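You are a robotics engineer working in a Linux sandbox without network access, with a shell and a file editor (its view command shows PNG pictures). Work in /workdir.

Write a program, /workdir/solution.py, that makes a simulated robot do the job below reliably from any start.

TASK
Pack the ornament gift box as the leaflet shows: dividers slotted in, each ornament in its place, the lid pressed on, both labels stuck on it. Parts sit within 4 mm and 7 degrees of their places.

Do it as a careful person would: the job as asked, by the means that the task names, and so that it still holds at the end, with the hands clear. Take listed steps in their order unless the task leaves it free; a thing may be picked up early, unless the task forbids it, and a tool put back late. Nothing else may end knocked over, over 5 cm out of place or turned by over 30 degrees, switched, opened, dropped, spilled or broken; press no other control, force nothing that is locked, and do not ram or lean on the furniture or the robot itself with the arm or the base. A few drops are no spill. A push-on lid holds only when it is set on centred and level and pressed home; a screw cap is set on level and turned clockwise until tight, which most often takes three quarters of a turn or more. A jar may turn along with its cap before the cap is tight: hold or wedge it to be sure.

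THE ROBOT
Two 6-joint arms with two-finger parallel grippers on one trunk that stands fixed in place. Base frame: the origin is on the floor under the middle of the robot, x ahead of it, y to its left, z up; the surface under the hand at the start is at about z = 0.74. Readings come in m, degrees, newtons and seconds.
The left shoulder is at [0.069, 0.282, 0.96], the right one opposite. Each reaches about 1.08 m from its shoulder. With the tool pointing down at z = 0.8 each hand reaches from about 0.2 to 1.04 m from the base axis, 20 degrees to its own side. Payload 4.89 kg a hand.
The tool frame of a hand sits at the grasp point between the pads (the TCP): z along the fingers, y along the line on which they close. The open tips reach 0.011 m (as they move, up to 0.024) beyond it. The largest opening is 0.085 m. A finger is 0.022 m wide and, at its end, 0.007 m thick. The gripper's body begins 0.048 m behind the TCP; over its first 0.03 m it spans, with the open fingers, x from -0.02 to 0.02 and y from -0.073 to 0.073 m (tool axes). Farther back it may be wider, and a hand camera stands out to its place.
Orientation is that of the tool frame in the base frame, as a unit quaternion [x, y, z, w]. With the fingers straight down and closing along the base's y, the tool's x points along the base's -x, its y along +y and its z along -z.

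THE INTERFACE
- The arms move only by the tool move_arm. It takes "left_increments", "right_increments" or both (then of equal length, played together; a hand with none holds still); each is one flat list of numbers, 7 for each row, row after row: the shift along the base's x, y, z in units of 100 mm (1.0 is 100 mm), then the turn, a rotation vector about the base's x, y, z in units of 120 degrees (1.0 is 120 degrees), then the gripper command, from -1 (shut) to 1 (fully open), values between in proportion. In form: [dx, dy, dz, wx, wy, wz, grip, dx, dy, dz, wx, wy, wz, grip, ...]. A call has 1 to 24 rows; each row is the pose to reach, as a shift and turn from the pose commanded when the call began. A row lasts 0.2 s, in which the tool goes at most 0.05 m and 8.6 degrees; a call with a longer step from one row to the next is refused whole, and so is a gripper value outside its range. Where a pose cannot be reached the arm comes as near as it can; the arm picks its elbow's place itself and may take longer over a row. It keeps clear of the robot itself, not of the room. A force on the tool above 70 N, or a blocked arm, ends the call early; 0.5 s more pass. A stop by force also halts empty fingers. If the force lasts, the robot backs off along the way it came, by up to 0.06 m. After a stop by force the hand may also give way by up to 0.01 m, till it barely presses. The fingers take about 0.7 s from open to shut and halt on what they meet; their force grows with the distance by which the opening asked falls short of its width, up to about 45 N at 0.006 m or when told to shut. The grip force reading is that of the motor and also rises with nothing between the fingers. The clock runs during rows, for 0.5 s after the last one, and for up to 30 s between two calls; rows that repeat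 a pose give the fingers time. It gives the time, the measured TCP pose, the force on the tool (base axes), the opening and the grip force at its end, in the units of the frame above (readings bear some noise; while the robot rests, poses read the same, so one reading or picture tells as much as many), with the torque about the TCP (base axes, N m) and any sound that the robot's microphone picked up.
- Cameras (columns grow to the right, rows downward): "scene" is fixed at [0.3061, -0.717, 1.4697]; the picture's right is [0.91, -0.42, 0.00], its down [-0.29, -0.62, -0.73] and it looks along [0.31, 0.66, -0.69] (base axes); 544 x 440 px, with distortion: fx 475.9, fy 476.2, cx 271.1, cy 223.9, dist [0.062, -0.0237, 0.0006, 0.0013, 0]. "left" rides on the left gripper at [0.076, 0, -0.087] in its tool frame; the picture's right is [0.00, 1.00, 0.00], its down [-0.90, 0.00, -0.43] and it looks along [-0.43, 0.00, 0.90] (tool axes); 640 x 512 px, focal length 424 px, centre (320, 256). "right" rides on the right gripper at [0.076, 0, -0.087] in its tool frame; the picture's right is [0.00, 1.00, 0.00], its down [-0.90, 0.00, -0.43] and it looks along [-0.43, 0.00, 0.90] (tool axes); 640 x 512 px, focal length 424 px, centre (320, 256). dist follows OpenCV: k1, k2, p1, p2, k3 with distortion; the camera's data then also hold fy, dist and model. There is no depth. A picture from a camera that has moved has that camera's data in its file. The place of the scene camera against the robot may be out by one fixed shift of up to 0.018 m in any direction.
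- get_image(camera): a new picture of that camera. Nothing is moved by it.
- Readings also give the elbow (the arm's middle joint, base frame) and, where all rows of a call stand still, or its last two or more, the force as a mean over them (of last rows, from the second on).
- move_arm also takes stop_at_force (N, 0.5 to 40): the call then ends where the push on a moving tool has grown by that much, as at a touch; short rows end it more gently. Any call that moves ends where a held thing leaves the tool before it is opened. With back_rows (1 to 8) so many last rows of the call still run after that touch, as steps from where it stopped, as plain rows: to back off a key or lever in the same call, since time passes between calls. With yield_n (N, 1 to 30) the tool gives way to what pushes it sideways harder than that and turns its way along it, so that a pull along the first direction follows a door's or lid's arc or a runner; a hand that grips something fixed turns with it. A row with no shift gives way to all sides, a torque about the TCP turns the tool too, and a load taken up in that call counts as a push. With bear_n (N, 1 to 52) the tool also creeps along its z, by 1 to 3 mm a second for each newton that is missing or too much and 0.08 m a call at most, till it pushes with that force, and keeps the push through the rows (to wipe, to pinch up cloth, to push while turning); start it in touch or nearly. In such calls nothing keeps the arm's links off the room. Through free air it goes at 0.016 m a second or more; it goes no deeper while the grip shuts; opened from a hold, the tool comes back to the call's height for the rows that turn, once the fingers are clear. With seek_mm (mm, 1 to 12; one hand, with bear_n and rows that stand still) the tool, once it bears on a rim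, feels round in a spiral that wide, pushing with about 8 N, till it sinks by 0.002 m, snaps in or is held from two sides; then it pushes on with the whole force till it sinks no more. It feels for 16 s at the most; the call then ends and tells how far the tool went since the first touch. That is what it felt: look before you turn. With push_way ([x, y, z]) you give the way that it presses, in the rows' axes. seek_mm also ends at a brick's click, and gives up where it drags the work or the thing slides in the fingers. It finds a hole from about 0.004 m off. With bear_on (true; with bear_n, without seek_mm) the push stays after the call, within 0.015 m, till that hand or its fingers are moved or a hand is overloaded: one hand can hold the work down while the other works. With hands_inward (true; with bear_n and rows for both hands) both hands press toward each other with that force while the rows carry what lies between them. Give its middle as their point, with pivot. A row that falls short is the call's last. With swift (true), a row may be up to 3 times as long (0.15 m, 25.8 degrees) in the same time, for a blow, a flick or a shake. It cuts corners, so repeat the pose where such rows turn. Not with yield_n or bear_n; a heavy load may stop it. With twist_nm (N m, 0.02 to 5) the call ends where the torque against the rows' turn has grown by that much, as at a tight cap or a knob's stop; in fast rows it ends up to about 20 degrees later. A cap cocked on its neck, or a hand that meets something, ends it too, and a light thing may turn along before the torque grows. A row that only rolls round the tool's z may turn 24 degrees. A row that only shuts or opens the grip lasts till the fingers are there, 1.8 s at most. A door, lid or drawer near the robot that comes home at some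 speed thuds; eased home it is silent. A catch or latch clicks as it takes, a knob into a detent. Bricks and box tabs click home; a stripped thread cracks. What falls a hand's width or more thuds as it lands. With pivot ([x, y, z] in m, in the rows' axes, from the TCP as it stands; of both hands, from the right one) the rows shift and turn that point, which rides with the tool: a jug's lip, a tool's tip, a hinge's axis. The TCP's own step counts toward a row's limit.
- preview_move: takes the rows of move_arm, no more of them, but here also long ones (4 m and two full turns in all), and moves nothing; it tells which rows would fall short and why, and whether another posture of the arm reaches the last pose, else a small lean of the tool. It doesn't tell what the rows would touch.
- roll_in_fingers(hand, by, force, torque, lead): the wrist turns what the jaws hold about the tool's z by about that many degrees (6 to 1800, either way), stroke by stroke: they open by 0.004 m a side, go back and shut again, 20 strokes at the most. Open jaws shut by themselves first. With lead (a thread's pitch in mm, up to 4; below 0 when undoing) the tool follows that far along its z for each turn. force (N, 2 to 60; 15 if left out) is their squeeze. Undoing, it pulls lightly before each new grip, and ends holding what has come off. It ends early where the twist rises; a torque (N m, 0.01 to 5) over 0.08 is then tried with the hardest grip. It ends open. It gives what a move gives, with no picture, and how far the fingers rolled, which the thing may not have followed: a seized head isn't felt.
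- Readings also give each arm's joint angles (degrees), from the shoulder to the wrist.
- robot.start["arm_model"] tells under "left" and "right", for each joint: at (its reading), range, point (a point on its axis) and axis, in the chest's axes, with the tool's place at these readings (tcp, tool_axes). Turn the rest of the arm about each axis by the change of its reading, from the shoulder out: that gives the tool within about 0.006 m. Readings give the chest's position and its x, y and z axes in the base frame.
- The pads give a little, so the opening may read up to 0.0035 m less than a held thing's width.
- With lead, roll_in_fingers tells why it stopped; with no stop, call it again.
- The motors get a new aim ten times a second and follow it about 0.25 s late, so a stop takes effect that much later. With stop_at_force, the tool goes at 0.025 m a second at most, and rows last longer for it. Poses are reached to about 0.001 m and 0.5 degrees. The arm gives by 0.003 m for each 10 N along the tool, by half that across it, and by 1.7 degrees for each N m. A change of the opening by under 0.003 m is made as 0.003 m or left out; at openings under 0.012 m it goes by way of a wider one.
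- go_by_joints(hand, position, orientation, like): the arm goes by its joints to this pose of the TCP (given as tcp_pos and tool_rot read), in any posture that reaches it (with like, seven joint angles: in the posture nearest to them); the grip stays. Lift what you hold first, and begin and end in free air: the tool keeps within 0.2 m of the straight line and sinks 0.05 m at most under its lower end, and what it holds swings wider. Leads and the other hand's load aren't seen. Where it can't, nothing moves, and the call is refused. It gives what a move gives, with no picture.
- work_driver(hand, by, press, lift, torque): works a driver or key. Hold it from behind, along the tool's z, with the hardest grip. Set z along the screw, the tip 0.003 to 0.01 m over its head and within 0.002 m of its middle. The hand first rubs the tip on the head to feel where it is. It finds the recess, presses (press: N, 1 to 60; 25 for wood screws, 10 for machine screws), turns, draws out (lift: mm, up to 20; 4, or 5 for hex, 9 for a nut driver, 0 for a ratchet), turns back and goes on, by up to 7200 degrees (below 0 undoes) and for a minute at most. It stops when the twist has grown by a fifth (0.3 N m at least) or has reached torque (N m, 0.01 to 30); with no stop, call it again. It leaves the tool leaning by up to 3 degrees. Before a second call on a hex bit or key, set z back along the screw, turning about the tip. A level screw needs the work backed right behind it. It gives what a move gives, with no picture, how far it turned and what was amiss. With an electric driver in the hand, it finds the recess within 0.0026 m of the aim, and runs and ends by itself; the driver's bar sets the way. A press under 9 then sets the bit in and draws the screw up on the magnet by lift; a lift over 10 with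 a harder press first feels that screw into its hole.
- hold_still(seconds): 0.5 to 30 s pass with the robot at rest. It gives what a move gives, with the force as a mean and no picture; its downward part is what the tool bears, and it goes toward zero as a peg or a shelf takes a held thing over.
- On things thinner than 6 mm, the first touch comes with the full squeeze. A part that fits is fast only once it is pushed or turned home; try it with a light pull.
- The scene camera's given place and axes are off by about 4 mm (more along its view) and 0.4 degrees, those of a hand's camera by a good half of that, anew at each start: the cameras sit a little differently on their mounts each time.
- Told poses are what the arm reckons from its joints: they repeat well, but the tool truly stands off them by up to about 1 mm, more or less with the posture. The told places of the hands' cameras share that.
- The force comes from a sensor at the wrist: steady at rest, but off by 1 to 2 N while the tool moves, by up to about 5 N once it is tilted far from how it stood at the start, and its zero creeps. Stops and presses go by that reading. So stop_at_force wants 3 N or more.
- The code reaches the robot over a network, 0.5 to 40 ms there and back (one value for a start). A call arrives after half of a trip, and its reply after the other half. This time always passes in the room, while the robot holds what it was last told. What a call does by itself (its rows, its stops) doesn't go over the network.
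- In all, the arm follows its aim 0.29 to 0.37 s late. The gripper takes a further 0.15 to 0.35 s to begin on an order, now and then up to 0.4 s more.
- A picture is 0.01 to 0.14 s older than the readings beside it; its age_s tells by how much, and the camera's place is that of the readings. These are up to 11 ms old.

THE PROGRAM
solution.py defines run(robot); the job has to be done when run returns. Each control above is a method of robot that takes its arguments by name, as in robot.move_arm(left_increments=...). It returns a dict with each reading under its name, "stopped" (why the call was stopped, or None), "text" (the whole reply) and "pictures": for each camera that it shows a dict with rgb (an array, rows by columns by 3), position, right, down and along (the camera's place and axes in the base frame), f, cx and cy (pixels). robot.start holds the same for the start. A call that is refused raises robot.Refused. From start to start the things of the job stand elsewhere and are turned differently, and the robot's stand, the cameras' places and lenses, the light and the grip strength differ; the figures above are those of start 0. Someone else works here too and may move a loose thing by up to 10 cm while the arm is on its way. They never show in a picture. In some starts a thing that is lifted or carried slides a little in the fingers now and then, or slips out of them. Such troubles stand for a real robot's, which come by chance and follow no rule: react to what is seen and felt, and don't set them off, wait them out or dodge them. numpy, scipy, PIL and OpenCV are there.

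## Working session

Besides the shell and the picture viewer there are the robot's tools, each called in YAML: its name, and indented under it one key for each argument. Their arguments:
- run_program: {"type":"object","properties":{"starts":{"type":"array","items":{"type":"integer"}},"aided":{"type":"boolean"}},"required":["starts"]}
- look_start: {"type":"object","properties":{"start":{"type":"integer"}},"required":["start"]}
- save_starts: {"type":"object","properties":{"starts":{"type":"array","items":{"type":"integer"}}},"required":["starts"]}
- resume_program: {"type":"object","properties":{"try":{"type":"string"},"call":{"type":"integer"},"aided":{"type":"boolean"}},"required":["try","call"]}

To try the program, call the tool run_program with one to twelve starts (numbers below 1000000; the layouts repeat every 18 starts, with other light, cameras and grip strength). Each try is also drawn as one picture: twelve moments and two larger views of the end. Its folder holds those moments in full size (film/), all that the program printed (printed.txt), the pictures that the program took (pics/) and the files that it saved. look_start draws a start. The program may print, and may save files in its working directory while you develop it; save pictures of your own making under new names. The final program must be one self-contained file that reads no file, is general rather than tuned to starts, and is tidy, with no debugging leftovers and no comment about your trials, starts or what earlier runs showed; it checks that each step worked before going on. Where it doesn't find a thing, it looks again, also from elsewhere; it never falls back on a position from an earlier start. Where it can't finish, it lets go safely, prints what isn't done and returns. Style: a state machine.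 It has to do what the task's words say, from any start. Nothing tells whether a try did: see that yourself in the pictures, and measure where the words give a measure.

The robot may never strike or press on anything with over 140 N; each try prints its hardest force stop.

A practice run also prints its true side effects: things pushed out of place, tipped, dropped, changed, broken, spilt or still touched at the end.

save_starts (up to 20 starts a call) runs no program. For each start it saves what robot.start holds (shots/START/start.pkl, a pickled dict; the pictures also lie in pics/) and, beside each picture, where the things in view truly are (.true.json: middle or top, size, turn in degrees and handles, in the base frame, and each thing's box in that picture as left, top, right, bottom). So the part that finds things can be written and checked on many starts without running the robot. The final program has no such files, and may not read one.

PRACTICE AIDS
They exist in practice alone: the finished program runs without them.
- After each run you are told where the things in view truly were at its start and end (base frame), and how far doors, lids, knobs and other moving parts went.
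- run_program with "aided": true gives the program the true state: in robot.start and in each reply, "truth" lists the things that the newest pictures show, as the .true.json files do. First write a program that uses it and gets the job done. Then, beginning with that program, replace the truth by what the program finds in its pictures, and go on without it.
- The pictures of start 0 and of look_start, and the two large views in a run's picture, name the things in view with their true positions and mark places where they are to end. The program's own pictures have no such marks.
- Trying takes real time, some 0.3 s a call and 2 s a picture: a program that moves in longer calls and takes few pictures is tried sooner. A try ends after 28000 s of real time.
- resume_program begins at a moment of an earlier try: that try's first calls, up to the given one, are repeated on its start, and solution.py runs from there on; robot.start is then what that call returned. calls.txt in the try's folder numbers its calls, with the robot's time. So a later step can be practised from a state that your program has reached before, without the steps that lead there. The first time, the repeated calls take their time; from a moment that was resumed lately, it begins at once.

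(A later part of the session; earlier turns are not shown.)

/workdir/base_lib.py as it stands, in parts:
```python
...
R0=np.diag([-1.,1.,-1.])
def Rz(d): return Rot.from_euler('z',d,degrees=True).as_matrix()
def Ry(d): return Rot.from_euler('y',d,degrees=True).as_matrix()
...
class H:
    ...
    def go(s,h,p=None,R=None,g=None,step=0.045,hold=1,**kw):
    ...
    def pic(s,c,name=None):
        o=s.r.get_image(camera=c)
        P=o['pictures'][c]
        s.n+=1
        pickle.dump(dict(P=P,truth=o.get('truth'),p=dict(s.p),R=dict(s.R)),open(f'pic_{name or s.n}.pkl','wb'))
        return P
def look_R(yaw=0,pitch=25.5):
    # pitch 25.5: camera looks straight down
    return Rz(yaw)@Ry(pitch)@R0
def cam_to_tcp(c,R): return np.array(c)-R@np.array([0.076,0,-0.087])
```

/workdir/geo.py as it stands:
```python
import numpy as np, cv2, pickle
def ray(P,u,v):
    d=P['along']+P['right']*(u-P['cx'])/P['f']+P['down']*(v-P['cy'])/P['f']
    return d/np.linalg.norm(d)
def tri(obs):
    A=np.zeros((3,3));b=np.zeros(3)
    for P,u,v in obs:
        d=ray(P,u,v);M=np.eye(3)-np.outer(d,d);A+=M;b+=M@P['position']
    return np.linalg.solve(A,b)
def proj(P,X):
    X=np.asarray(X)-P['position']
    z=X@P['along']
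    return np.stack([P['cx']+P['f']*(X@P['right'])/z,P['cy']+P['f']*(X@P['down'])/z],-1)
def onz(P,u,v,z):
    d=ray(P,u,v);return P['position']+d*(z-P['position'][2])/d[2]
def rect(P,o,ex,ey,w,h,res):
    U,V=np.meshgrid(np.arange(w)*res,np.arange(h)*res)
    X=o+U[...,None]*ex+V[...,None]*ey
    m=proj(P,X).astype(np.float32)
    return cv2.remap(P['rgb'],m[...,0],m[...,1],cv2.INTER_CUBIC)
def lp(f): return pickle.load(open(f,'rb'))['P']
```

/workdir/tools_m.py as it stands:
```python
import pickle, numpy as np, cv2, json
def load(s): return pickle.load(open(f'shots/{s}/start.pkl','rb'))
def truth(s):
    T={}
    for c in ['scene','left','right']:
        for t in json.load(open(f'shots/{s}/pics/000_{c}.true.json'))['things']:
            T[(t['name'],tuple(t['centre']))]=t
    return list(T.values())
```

View /workdir/tmp/a.png

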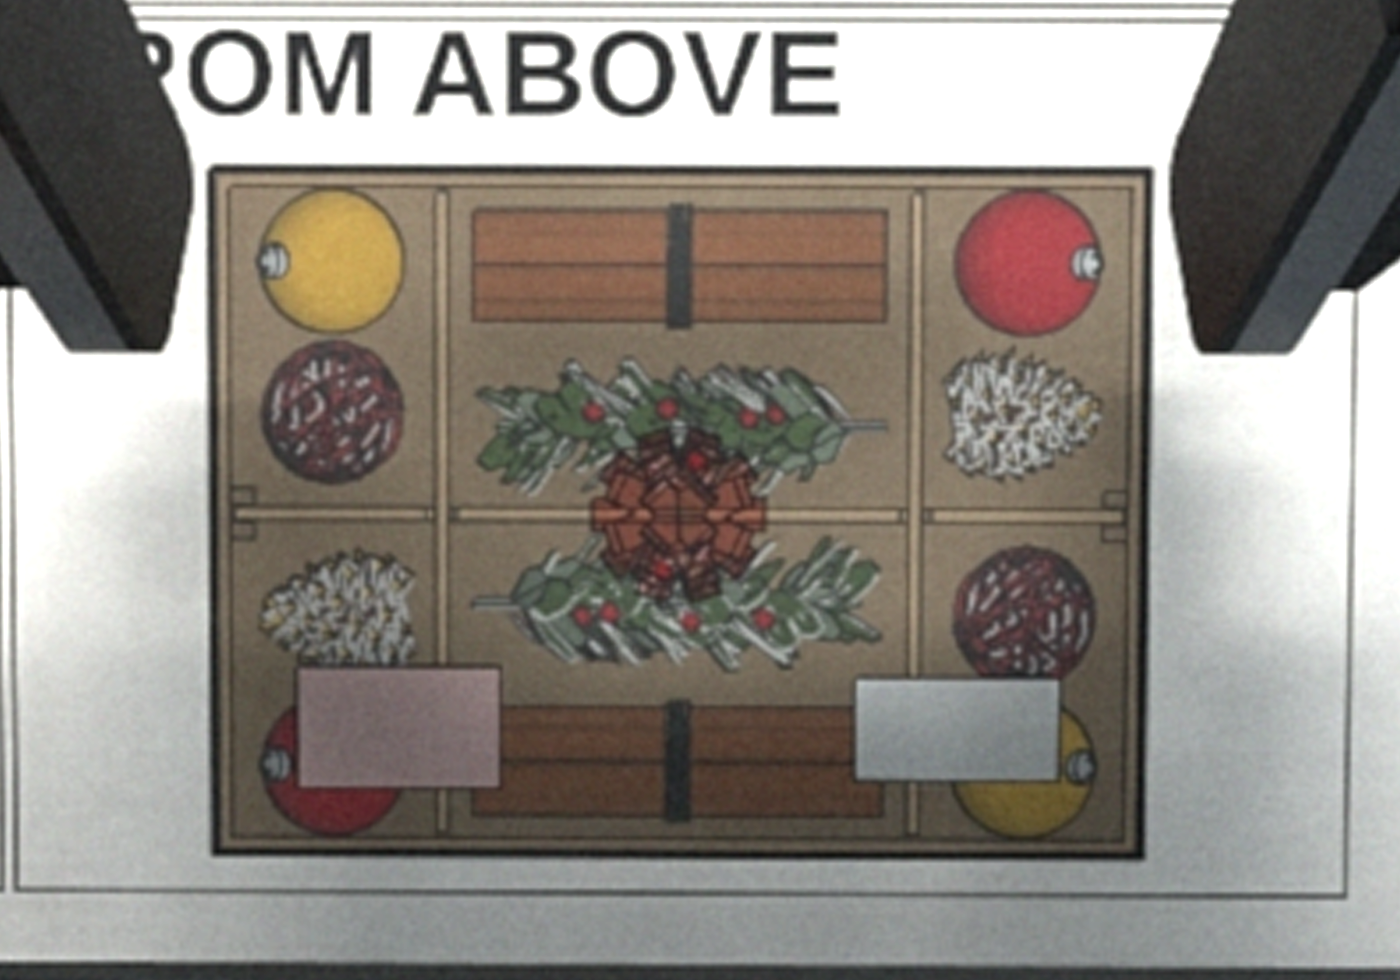

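View /workdir/tmp/b.png

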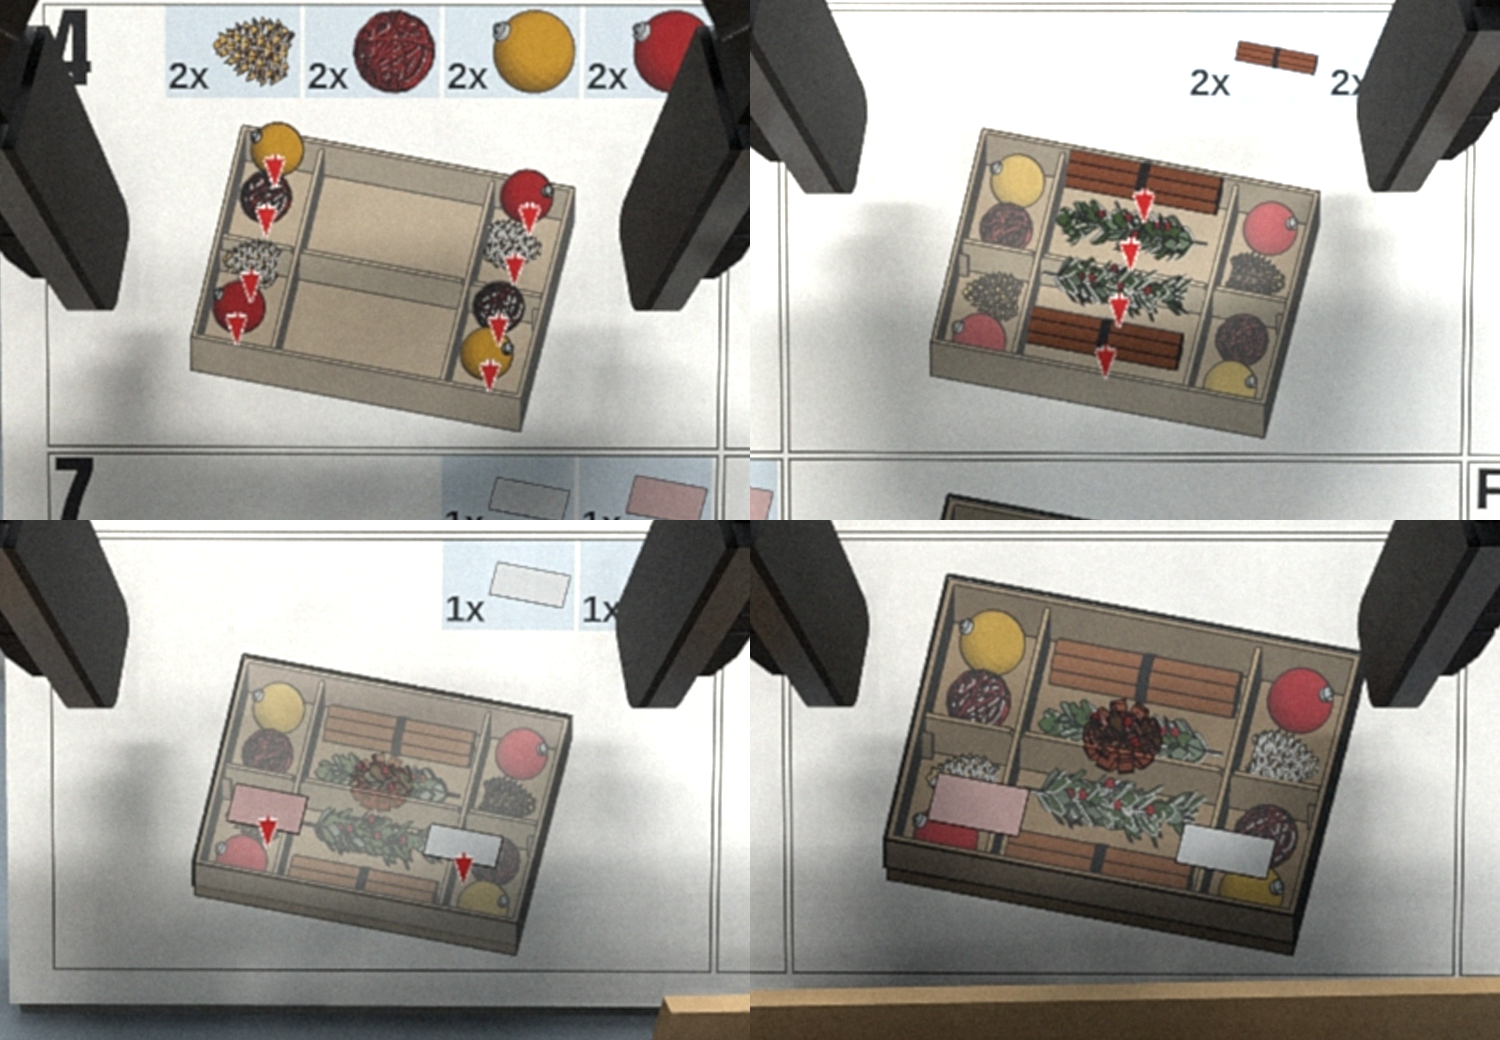

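```bash
cd /workdir; python3 -c "
from geo import *
from tools_m import *
im=cv2.imread('tmp/a.png')
# long divider ends / rim fit by outer corners of the lid outline
src=np.float32([[210,169],[1151,171],[1142,856],[215,854]])
W,Hh=227,167
dst=np.float32([[-W/2,-Hh/2],[W/2,-Hh/2],[W/2,Hh/2],[-W/2,Hh/2]])*6+np.float32([750,550])
M=cv2.getPerspectiveTransform(src,dst)
o=cv2.warpPerspective(im,M,(1500,1100),flags=cv2.INTER_CUBIC)
for x in range(-120,121,10):
    cv2.line(o,(750+6*x,0),(750+6*x,1100),(255,120,0),1); cv2.putText(o,str(x),(750+6*x-15,20),0,0.5,(0,0,255),1)
for y in range(-90,91,10):
    cv2.line(o,(0,550-6*y),(1500,550-6*y),(255,120,0),1); cv2.putText(o,str(y),(0,550-6*y),0,0.5,(0,0,255),1)
cv2.imwrite('tmp/d.png',o)
"

```

```text
(no output)
```

View /workdir/tmp/d.png

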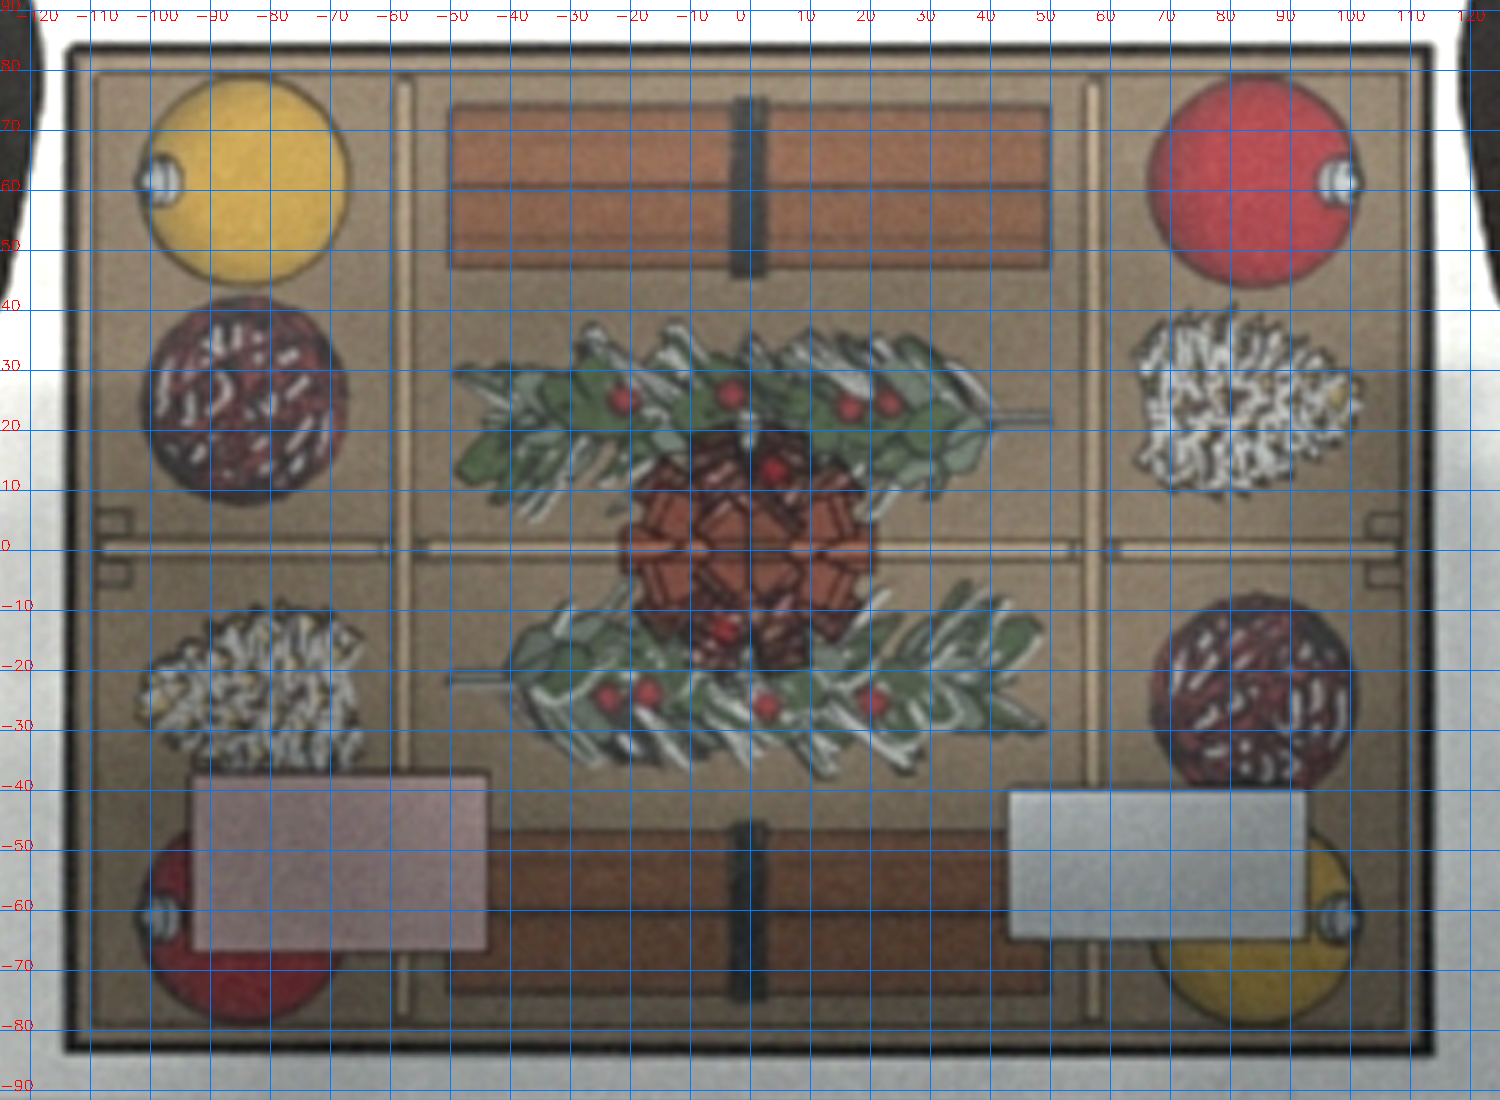

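```bash
cd /workdir
python3 -c "
from tools_m import *
from scipy.spatial.transform import Rotation as Rot
np.set_printoptions(precision=4,suppress=True)
for s in (0,1,5):
  for h in ('left','right'):
    m=load(s)['arm_model'][h]
    idx=[0,1,3,4,5,6]
    P=[np.array(m['point'][i]) for i in idx]; A=[np.array(m['axis'][i]) for i in idx]; q=[m['at'][i] for i in idx]
    T=np.array(m['tcp']); R=np.array(m['tool_axes']).T
    ref=[0,0,90,90,90,0]
    for i in range(6):
        r=Rot.from_rotvec(A[i]/np.linalg.norm(A[i])*np.radians(ref[i]-q[i])).as_matrix()
        for j in range(i+1,6): P[j]=P[i]+r@(P[j]-P[i]); A[j]=r@A[j]
        T=P[i]+r@(T-P[i]); R=r@R
    print(s,h); print(np.hstack([P,A])); print(T,R.T.ravel())
"

```

```text
0 left
[[ 0.06    0.42    0.      0.      0.     -1.    ]
 [ 0.06    0.282   0.      0.      1.      0.    ]
 [ 0.0601  0.413   0.425   0.      1.      0.    ]
 [ 0.452   0.413   0.4249 -0.     -1.     -0.    ]
 [ 0.452   0.2859  0.4249  1.     -0.     -0.0001]
 [ 0.552   0.2859  0.325   0.0001  0.      1.    ]]
[0.5519 0.2859 0.1829] [-1.      0.      0.0001  0.      1.     -0.     -0.0001 -0.     -1.    ]
0 right
[[ 0.06   -0.42    0.      0.      0.      1.    ]
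 [ 0.06   -0.282   0.     -0.      1.      0.    ]
 [ 0.0601 -0.413   0.425  -0.      1.     -0.    ]
 [ 0.4521 -0.413   0.425   0.     -1.      0.    ]
 [ 0.452  -0.286   0.425  -1.     -0.      0.0001]
 [ 0.552  -0.286   0.325  -0.0001  0.0001 -1.    ]]
[ 0.552  -0.286   0.1829] [-1.      0.      0.0001  0.      1.      0.0001 -0.0001  0.0001 -1.    ]
1 left
[[ 0.06    0.42    0.      0.      0.     -1.    ]
 [ 0.06    0.282   0.      0.      1.      0.    ]
 [ 0.06    0.413   0.425   0.      1.      0.    ]
 [ 0.452   0.413   0.425  -0.     -1.      0.    ]
 [ 0.452   0.286   0.425   1.     -0.     -0.    ]
 [ 0.552   0.2859  0.3249  0.     -0.      1.    ]]
[0.552  0.286  0.1829] [-1. -0.  0. -0.  1.  0. -0.  0. -1.]
1 right
[[ 0.06  -0.42   0.     0.     0.     1.   ]
 [ 0.06  -0.282  0.     0.     1.     0.   ]
 [ 0.06  -0.413  0.425  0.     1.     0.   ]
 [ 0.452 -0.413  0.425 -0.    -1.    -0.   ]
 [ 0.452 -0.286  0.425 -1.     0.     0.   ]
 [ 0.552 -0.286  0.325 -0.    -0.    -1.   ]]
[ 0.552  -0.2859  0.183 ] [-1.      0.0001  0.      0.0001  1.     -0.     -0.     -0.     -1.    ]
5 left
[[ 0.06    0.42    0.      0.      0.     -1.    ]
 [ 0.06    0.282   0.      0.      1.      0.    ]
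 [ 0.06    0.413   0.425   0.      1.     -0.    ]
 [ 0.452   0.413   0.425  -0.     -1.     -0.    ]
 [ 0.4521  0.286   0.425   1.     -0.     -0.0001]
 [ 0.552   0.286   0.325   0.0001 -0.0001  1.    ]]
[0.552 0.286 0.183] [-1.      0.0001  0.0001  0.0001  1.      0.0001 -0.0001  0.0001 -1.    ]
5 right
[[ 0.06   -0.42    0.      0.      0.      1.    ]
 [ 0.06   -0.282   0.     -0.0001  1.      0.    ]
 [ 0.0601 -0.413   0.425  -0.0001  1.     -0.    ]
 [ 0.452  -0.413   0.425   0.0001 -1.      0.    ]
 [ 0.4521 -0.286   0.425  -1.     -0.0001  0.0001]
 [ 0.552  -0.286   0.3249 -0.      0.0001 -1.    ]]
[ 0.552  -0.286   0.1829] [-1.      0.0001  0.      0.0001  1.      0.0001 -0.      0.0001 -1.    ]
```

```bash
cd /workdir; cat >> base_lib.py <<'E'
def ik(h,p,R):
    s=1.0 if h=='right' else -1.0
    M=np.diag([1,s,1.])
    W=M@(np.asarray(p)-0.242*R[:,2])-[0.06,-0.42,0.96]; z=M@R[:,2]; x=M@R[:,0]
    r=np.hypot(W[0],W[1])
    if r<0.14: return None
    q1=np.degrees(np.arctan2(W[1],W[0])-np.arcsin(0.134/r))
    B=Rz(-q1); W=B@W; z=B@z; x=B@x
    a=np.cross(z,[0,1,0]); a/=np.linalg.norm(a)
    E=W-0.1*a; d=np.hypot(E[0],E[2])
    c=(d*d-0.425**2-0.392**2)/(2*0.425*0.392)
    q3=np.arccos(np.clip(c,-1,1))
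    q2=np.arctan2(E[0],E[2])-np.arctan2(0.392*np.sin(q3),0.425+0.392*np.cos(q3))
    phi=np.arctan2(-a[2],a[0])
    q4=np.degrees(q2+q3-phi)-90+0
    q5=90-np.degrees(np.arcsin(z[1]))
    q6=np.degrees(np.arctan2(np.cross(-a,x)@z,-a@x))
    return np.array([q1,np.degrees(q2),np.degrees(q3),q4+90,q5,q6]),0.817-d
E
python3 -c "
from tools_m import *
from base_lib import *
np.set_printoptions(precision=2,suppress=True)
for s in (0,1):
  d=load(s)
  for h in ('left','right'):
    print(d[h+'_joint angles'],ik(h,d[h+'_tcp_pos'],Rot.from_quat(d[h+'_tool_rot']).as_matrix()))
for t in (0,20,30,40,45,50,55,60,70):
  print(t,[round(ik('left',[1.117,0.328,0.755],Rz(y)@Ry(-t)@R0)[1],3) for y in (-30,-15,-5,0,15,30)])
"
cat > solution.py <<'E'
import sys; sys.path.insert(0,'/workdir')
from base_lib import *
def run(robot):
    a=H(robot)
    a.go('right',[0.55,-0.25,1.05])
    a.go('left',[0.55,0.1,0.95],Rz(90)@R0)
    R=Rz(90)@Ry(-64.5)@R0
    c=np.array([0.55,-0.13,0.98])
    o=a.go('right',cam_to_tcp(c,R),R); print(o['right_joint angles'],ik('right',a.p['right'],a.R['right']))
    for i,g in enumerate((1,0.0,-0.18,-1)):
        o=a.go('left',g=g,hold=5); print(g,o['left_gripper_width'],o['left_grip_force'])
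        a.pic('right',f'g{i}')
    a.go('left',R=R0)
    a.pic('right','g4')
    for g in (-0.9,-0.8,-0.6,-0.4,-0.2,0,0.2,0.4,0.6,0.8):
        o=a.go('left',g=g,hold=1); print(g,o['left_gripper_width'],o['left_grip_force'],o['time'])
    a.go('left',g=-0.18);a.pic('left','g5')
E
```

```text
[-3.5, -4.0, 0.0, 110.5, 106.4, 90.0, -3.5] (array([ -3.45,  -3.98, 110.44, 106.46,  90.  ,  -3.56]), np.float64(0.3501678827064978))
[18.0, 9.7, 0.0, 91.6, 101.4, 90.0, 18.1] (array([ 18.04,   9.71,  91.69, 101.51,  90.04,  18.16]), np.float64(0.24738968345109258))
[-3.4, 10.0, 0.0, 96.4, 106.4, 89.9, -3.4] (array([ -3.38,  10.06,  96.32, 106.37,  89.89,  -3.38]), np.float64(0.2714449554689753))
[1.5, 19.6, 0.0, 82.9, 102.6, 90.0, 1.5] (array([  1.47,  19.61,  82.9 , 102.51,  90.  ,   1.47]), np.float64(0.2042494092098579))
0 [np.float64(-0.136), np.float64(-0.136), np.float64(-0.136), np.float64(-0.136), np.float64(-0.136), np.float64(-0.136)]
20 [np.float64(-0.065), np.float64(-0.059), np.float64(-0.058), np.float64(-0.058), np.float64(-0.063), np.float64(-0.073)]
30 [np.float64(-0.036), np.float64(-0.029), np.float64(-0.028), np.float64(-0.029), np.float64(-0.036), np.float64(-0.049)]
40 [np.float64(-0.016), np.float64(-0.007), np.float64(-0.006), np.float64(-0.007), np.float64(-0.016), np.float64(-0.033)]
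45 [np.float64(-0.009), np.float64(0.001), np.float64(0.002), np.float64(0.001), np.float64(-0.01), np.float64(-0.028)]
50 [np.float64(-0.005), np.float64(0.006), np.float64(0.007), np.float64(0.005), np.float64(-0.006), np.float64(-0.026)]
55 [np.float64(-0.003), np.float64(0.008), np.float64(0.009), np.float64(0.008), np.float64(-0.004), np.float64(-0.027)]
60 [np.float64(-0.005), np.float64(0.007), np.float64(0.009), np.float64(0.007), np.float64(-0.006), np.float64(-0.03)]
70 [np.float64(-0.017), np.float64(-0.002), np.float64(-0.0), np.float64(-0.002), np.float64(-0.016), np.float64(-0.044)]
```

run_program:
  starts: [0]

```text
start 0: the program ran to its end; ended at 36 s after 25 calls; force stops 0; side effects: none; picture: runs/005_start0/film.png
truly, at the start (base frame, m): large kraft tray middle [0.674, -0.017, 0.762], turned -93.0 degrees; long divider middle [0.795, -0.017, 0.764], turned -89.0 degrees; short divider middle [0.829, -0.016, 0.764], turned -89.0 degrees; short divider middle [0.863, -0.015, 0.764], turned -89.0 degrees; red bauble middle [0.613, 0.172, 0.764], turned 70.0 degrees; red bauble middle [0.479, 0.311, 0.76], turned 46.0 degrees; gold bauble middle [0.717, 0.26, 0.764], turned -2.0 degrees; gold bauble middle [0.827, 0.187, 0.764], turned -169.0 degrees; red yarn ball middle [0.83, 0.093, 0.756], turned 101.0 degrees; red yarn ball middle [0.407, 0.286, 0.756], turned -175.0 degrees; gilded pine cone middle [0.731, 0.325, 0.759], turned -180.0 degrees; gilded pine cone middle [0.732, 0.205, 0.759], turned 0.0 degrees; berry sprig middle [0.717, 0.413, 0.757], turned 57.0 degrees; cinnamon bundle middle [0.845, 0.329, 0.756], turned -90.0 degrees; berry sprig middle [0.509, 0.053, 0.754], turned 179.0 degrees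; cinnamon bundle middle [1.006, 0.342, 0.752], turned -86.0 degrees
truly, at the end (base frame, m): large kraft tray middle [0.674, -0.017, 0.762], turned -93.0 degrees; long divider middle [0.795, -0.017, 0.764], turned -89.0 degrees; short divider middle [0.829, -0.016, 0.764], turned -89.0 degrees; short divider middle [0.863, -0.015, 0.764], turned -89.0 degrees; red bauble middle [0.613, 0.172, 0.764], turned 70.0 degrees; red bauble middle [0.479, 0.311, 0.76], turned 46.0 degrees; gold bauble middle [0.717, 0.26, 0.764], turned -2.0 degrees; gold bauble middle [0.827, 0.187, 0.764], turned -169.0 degrees; red yarn ball middle [0.83, 0.093, 0.756], turned 101.0 degrees; red yarn ball middle [0.407, 0.286, 0.756], turned -175.0 degrees; gilded pine cone middle [0.731, 0.325, 0.759], turned -180.0 degrees; gilded pine cone middle [0.732, 0.205, 0.759], turned 0.0 degrees; berry sprig middle [0.717, 0.413, 0.757], turned 57.0 degrees; cinnamon bundle middle [0.845, 0.329, 0.756], turned -90.0 degrees; berry sprig middle [0.509, 0.053, 0.754], turned 179.0 degrees; cinnamon bundle middle [1.006, 0.342, 0.752], turned -86.0 degrees
[5.6, 16.9, 0.0, 116.8, 145.4, 26.2, -77.2] (array([  5.58592295,  16.94945584, 116.73409728, 145.30869025,
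        26.11718822, -77.34280402]), np.float64(0.38758319889493653))
1 0.0853 0.1
0.0 0.0432 0.1
-0.18 0.0351 0.1
-1 0.0 35.3
-0.9 0.0041 0.0 21.9
-0.8 0.0081 0.1 23.1
-0.6 0.0168 0.2 24.6
-0.4 0.0261 0.0 26.0
-0.2 0.0339 0.1 27.3
0 0.0429 0.0 28.9
0.2 0.0508 0.1 30.4
0.4 0.06 0.0 31.9
0.6 0.0679 0.0 33.3
0.8 0.0768 0.1 34.8
```

```bash
cd /workdir; cat >> geo.py <<'E'
def grid(o,sc,x0,y0,step=10,sy=-1):
    # o: image, sc px/mm, (x0,y0): mm at the top-left
    o=np.ascontiguousarray(o); h,w=o.shape[:2]; ov=o.copy()
    for x in range(-500,500,step):
        u=int(round((x-x0)*sc))
        if 0<=u<w: cv2.line(ov,(u,0),(u,h),(255,160,0),1); cv2.putText(o,str(x),(u-10,12),0,0.35,(0,255,255),1); cv2.putText(ov,str(x),(u-10,12),0,0.35,(0,255,255),1)
    for y in range(-500,500,step):
        v=int(round((y-y0)*sc*sy))
        if 0<=v<h: cv2.line(ov,(0,v),(w,v),(255,160,0),1); cv2.putText(o,str(y),(0,v),0,0.35,(0,255,255),1); cv2.putText(ov,str(y),(0,v),0,0.35,(0,255,255),1)
    return cv2.addWeighted(o,0.6,ov,0.4,0)
def gam(im,g=0.55): return (255*(im/255.)**g).astype(np.uint8)
E
python3 -c "
from geo import *
d='runs/005_start0/'
ims=[]
for k in (0,2,3,4):
    D=pickle.load(open(d+f'pic_g{k}.pkl','rb')); p=D['p']['left']
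    o=rect(D['P'],p+[-0.09,-0.011,0.11],np.array([1.,0,0]),np.array([0,0,-1.]),720,560,0.00025)[:,:,::-1]
    ims.append(grid(gam(o),4,-90,110))
cv2.imwrite('tmp/a.png',np.vstack([np.hstack(ims[:2]),np.hstack(ims[2:])]))
"
```

```text
(no output)
```

View /workdir/tmp/a.png

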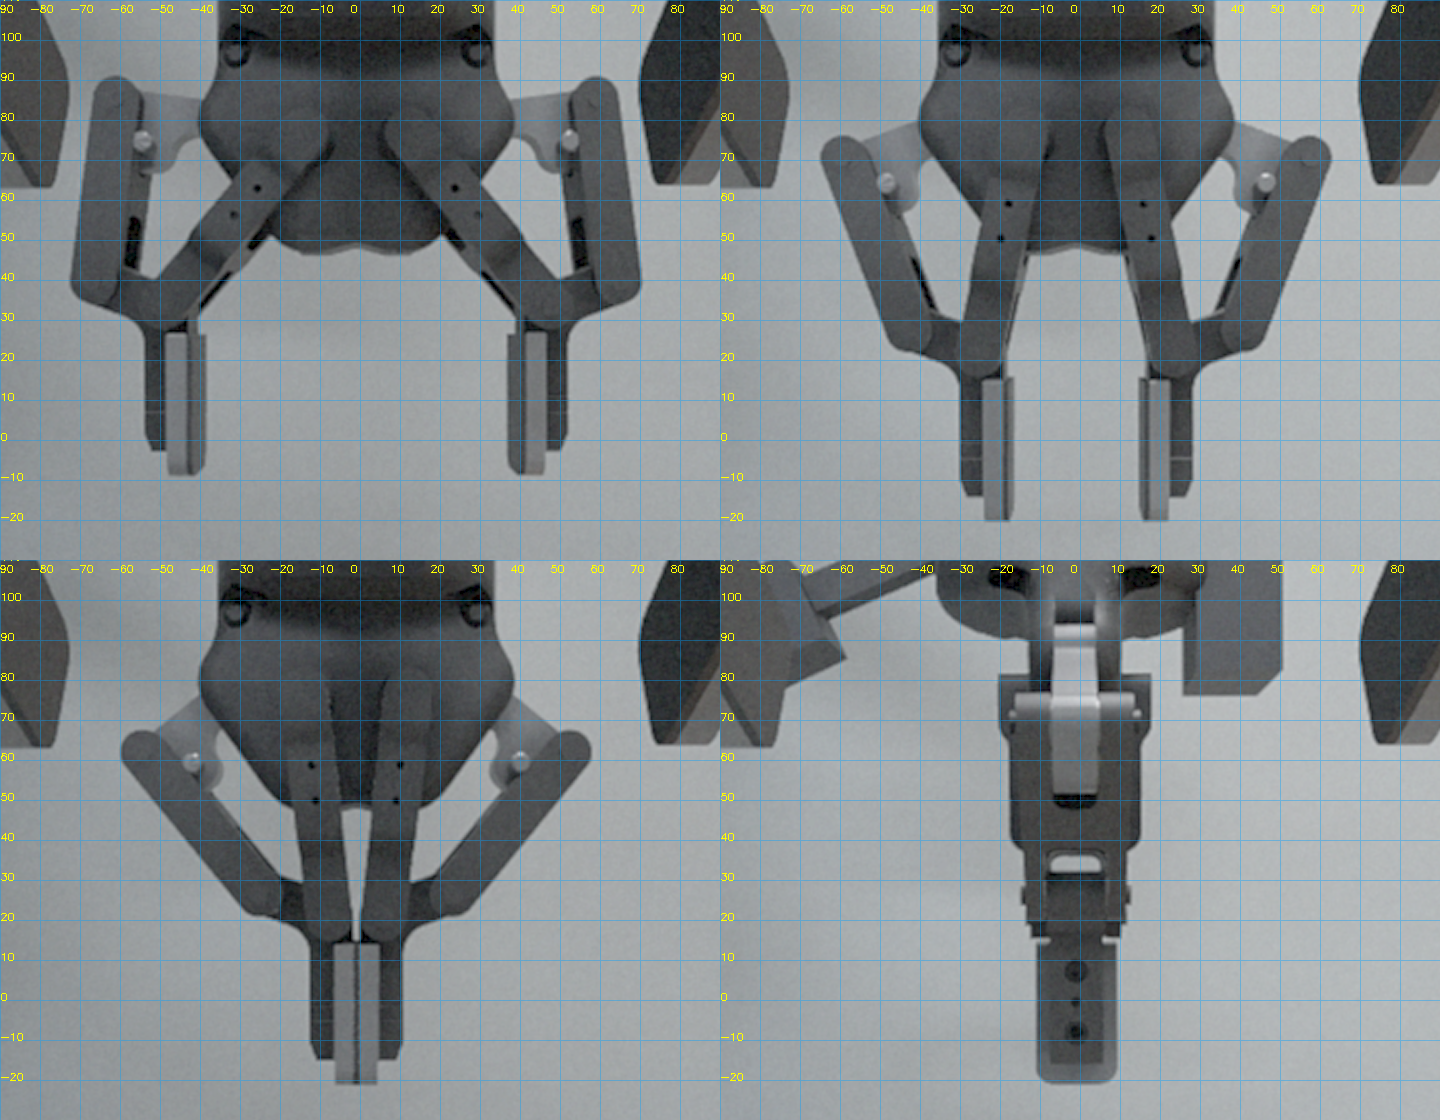

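```bash
cd /workdir
cat > solution.py <<'E'
import sys; sys.path.insert(0,'/workdir')
from base_lib import *
def run(robot):
    a=H(robot)
    a.go('right',[0.6,-0.1,1.0])
    def look(name,tgt,yaw,pitch,dist):
        R=look_R(yaw,pitch); al=R@np.array([-0.431,0,0.902])
        a.go('right',cam_to_tcp(np.array(tgt)-al*dist,R),R); a.pic('right',name)
    look('guide',[0.68,0.085,0.765],87,-15,0.17)
    a.go('right',a.p['right']+[0,0,0.1])
    look('guide2',[0.68,0.085,0.765],0,-15,0.17)
    a.go('right',a.p['right']+[0,0,0.1])
    look('div',[0.795,-0.017,0.765],0,-25,0.19)
    a.go('right',a.p['right']+[-0.05,0,0.1])
    look('lab',[0.47,-0.2,0.78],19,0,0.18)
    a.go('right',a.p['right']+[0,0,0.1])
    look('lab2',[0.47,-0.2,0.78],100,-45,0.2)
    a.go('right',a.p['right']+[0,0,0.1])
    look('bow',[0.66,-0.33,0.775],0,-40,0.18)
E
```

```text
(no output)
```

run_program:
  starts: [0]

```text
start 0: the program ran to its end; ended at 26 s after 18 calls; force stops 0; side effects: none; picture: runs/006_start0/film.png
truly, at the start (base frame, m): large kraft tray middle [0.674, -0.017, 0.762], turned -93.0 degrees; long divider middle [0.795, -0.017, 0.764], turned -89.0 degrees; short divider middle [0.829, -0.016, 0.764], turned -89.0 degrees; short divider middle [0.863, -0.015, 0.764], turned -89.0 degrees; red bauble middle [0.613, 0.172, 0.764], turned 70.0 degrees; red bauble middle [0.479, 0.311, 0.76], turned 46.0 degrees; gold bauble middle [0.717, 0.26, 0.764], turned -2.0 degrees; gold bauble middle [0.827, 0.187, 0.764], turned -169.0 degrees; red yarn ball middle [0.83, 0.093, 0.756], turned 101.0 degrees; red yarn ball middle [0.407, 0.286, 0.756], turned -175.0 degrees; gilded pine cone middle [0.731, 0.325, 0.759], turned -180.0 degrees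; gilded pine cone middle [0.732, 0.205, 0.759], turned 0.0 degrees; berry sprig middle [0.717, 0.413, 0.757], turned 57.0 degrees; cinnamon bundle middle [0.845, 0.329, 0.756], turned -90.0 degrees; berry sprig middle [0.509, 0.053, 0.754], turned 179.0 degrees; cinnamon bundle middle [1.006, 0.342, 0.752], turned -86.0 degrees
truly, at the end (base frame, m): large kraft tray middle [0.674, -0.017, 0.762], turned -93.0 degrees; long divider middle [0.795, -0.017, 0.764], turned -89.0 degrees; short divider middle [0.829, -0.016, 0.764], turned -89.0 degrees; short divider middle [0.863, -0.015, 0.764], turned -89.0 degrees; red bauble middle [0.613, 0.172, 0.764], turned 70.0 degrees; red bauble middle [0.479, 0.311, 0.76], turned 46.0 degrees; gold bauble middle [0.717, 0.26, 0.764], turned -2.0 degrees; gold bauble middle [0.827, 0.187, 0.764], turned -169.0 degrees; red yarn ball middle [0.83, 0.093, 0.756], turned 101.0 degrees; red yarn ball middle [0.407, 0.286, 0.756], turned -175.0 degrees; gilded pine cone middle [0.731, 0.325, 0.759], turned -180.0 degrees; gilded pine cone middle [0.732, 0.205, 0.759], turned 0.0 degrees; berry sprig middle [0.717, 0.413, 0.757], turned 57.0 degrees; cinnamon bundle middle [0.845, 0.329, 0.756], turned -90.0 degrees; berry sprig middle [0.509, 0.053, 0.754], turned 179.0 degrees; cinnamon bundle middle [1.006, 0.342, 0.752], turned -86.0 degrees
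```

```bash
cd /workdir; cat > mont.py <<'E'
import sys
from geo import *
# mont.py dir cols name1 name2 ...  (pickles) -> tmp/a.png
d=sys.argv[1]; n=int(sys.argv[2]); ims=[]
for k in sys.argv[3:]:
    if k.endswith('.png'): im=cv2.imread(f'{d}/{k}')
    else: im=lp(f'{d}/pic_{k}.pkl')['rgb'][::-1,::-1,::-1]
    im=cv2.resize(gam(im,0.75),(640,512)); cv2.putText(im,k,(5,500),0,0.6,(0,255,255),1); ims.append(im)
while len(ims)%n: ims.append(ims[0]*0)
cv2.imwrite('tmp/a.png',np.vstack([np.hstack(ims[i:i+n]) for i in range(0,len(ims),n)]))
E
python3 mont.py runs/006_start0 3 guide guide2 div lab lab2 bow
```

```text
(no output)
```

View /workdir/tmp/a.png

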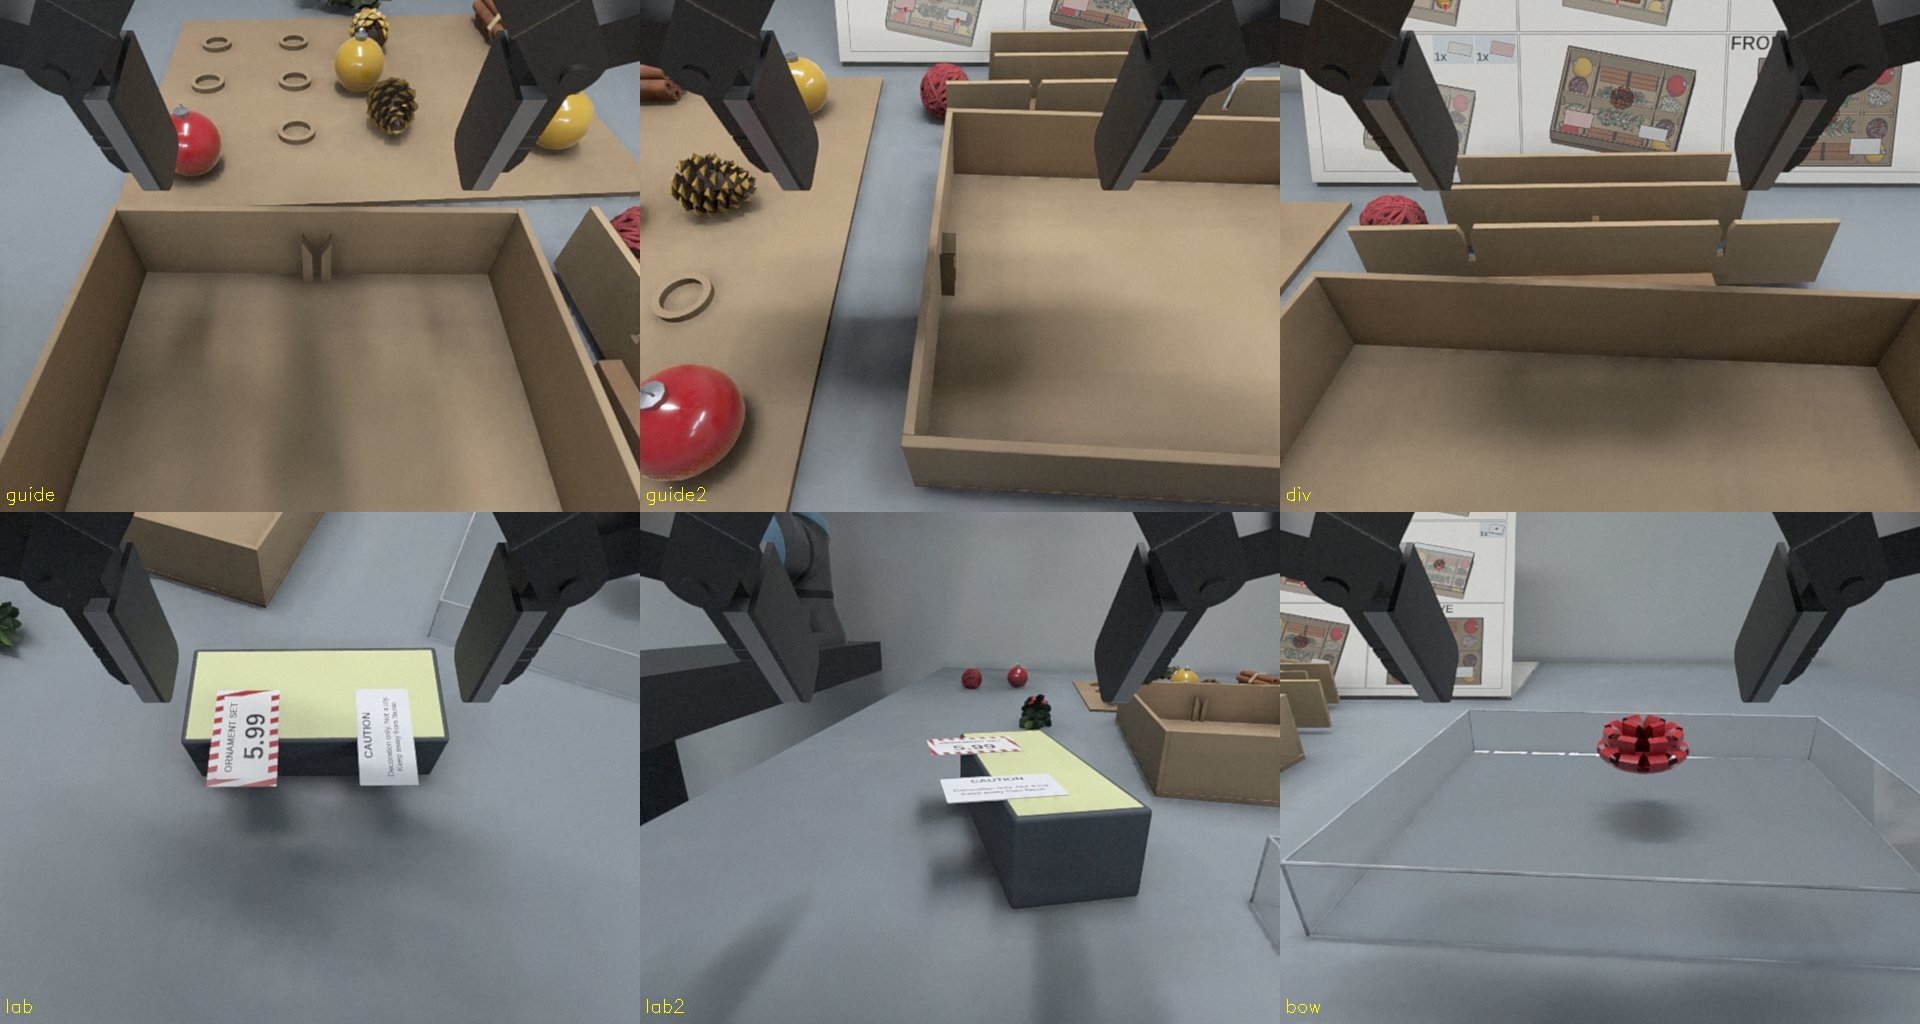

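```bash
cd /workdir; cat > solution.py <<'E'
import sys; sys.path.insert(0,'/workdir')
from base_lib import *
from geo import onz
def run(robot):
    a=H(robot)
    T={}
    for t in robot.start['truth']: T[(t['name'],tuple(t['centre']))]=t
    T=list(T.values())
    tray=np.array([t for t in T if 'tray' in t['name']][0]['centre'])+[0,0,0.022]
    def radial(h,p): return np.degrees(np.arctan2(p[1]-(0.42 if h=='left' else -0.42),p[0]-0.06))
    def look(h,name,tgt,yaw,pitch,dist):
        for k in range(12):
            R=look_R(yaw,pitch-5*k); al=R@np.array([-0.431,0,0.902])
            p=cam_to_tcp(np.array(tgt)-al*dist,R)
            if ik(h,p,R)[1]>0.015: break
        else: return
        lo=min(p[2],a.p[h][2])
        if lo<0.95 and p[0]>0.8 and np.linalg.norm(p-a.p[h])>0.15 and h=='right': a.go(h,[min(p[0],0.8),p[1],max(p[2],0.95)])
        a.go(h,p,R); return a.pic(h,name)
    def trayviews(h):
        r=radial(h,tray)
        look(h,h+'T0',tray,r-80,0,0.28); look(h,h+'T1',tray,r,25,0.36); look(h,h+'T2',tray,r,-10,0.24); look(h,h+'T3',tray,r+80,0,0.28)
    a.go('right',[0.5,-0.45,1.08],R0)
    look('left','L1',[0.5,0.28,0.74],0,20,0.48)
    look('left','L2',[0.86,0.3,0.74],0,0,0.48)
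    trayviews('left')
    a.go('left',[0.55,0.25,1.0],R0)
    for i,t in enumerate(T):
        if 'tray' in t['name'] or 'divider' in t['name']: continue
        look('left',f'O{i}',t['centre'],radial('left',t['centre']),5,0.22)
    a.go('left',[0.5,0.45,1.08],R0)
    P=look('right','R1',[0.62,-0.32,0.74],0,15,0.5)
    look('right','R2',[0.48,-0.03,0.74],0,20,0.48)
    look('right','R3',[0.8,-0.03,0.74],0,5,0.46)
    trayviews('right')
    a.go('right',[0.6,-0.15,1.0],R0)
    D=sorted([t for t in T if 'divider' in t['name']],key=lambda t:t['centre'][0])
    c=np.array(D[1]['centre'])+[0,0,0.018]
    look('right','D0',c,D[1]['yaw']+90,0,0.27)
    look('right','D1',c,D[1]['yaw']+180,0,0.27)
    a.go('right',[0.6,-0.2,1.0],R0)
    im=P['rgb'].astype(float)+1
    for name,m,z in (('B',(im[...,0]>2*im[...,1])&(im[...,0]>50),0.78),('K',(im[...,1]>1.25*im[...,2])&(im[...,1]>0.97*im[...,0])&(im[...,1]>80),0.78)):
        n,l,st,ce=cv2.connectedComponentsWithStats(cv2.morphologyEx(m.astype(np.uint8),cv2.MORPH_CLOSE,np.ones((5,5))))
        c=[(st[i,4],onz(P,*ce[i],z)) for i in range(1,n)]
        c=[x for x in c if x[1][1]<(-0.18 if name=='B' else 0)]
        if not c: continue
        c=max(c,key=lambda x:x[0])[1]; print(name,c.round(3))
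        r=radial('right',c)
        look('right',name+'0',c,r,0,0.28 if name=='B' else 0.2)
        look('right',name+'1',c,r+70,0,0.28 if name=='B' else 0.2)
E
```

```text
(no output)
```

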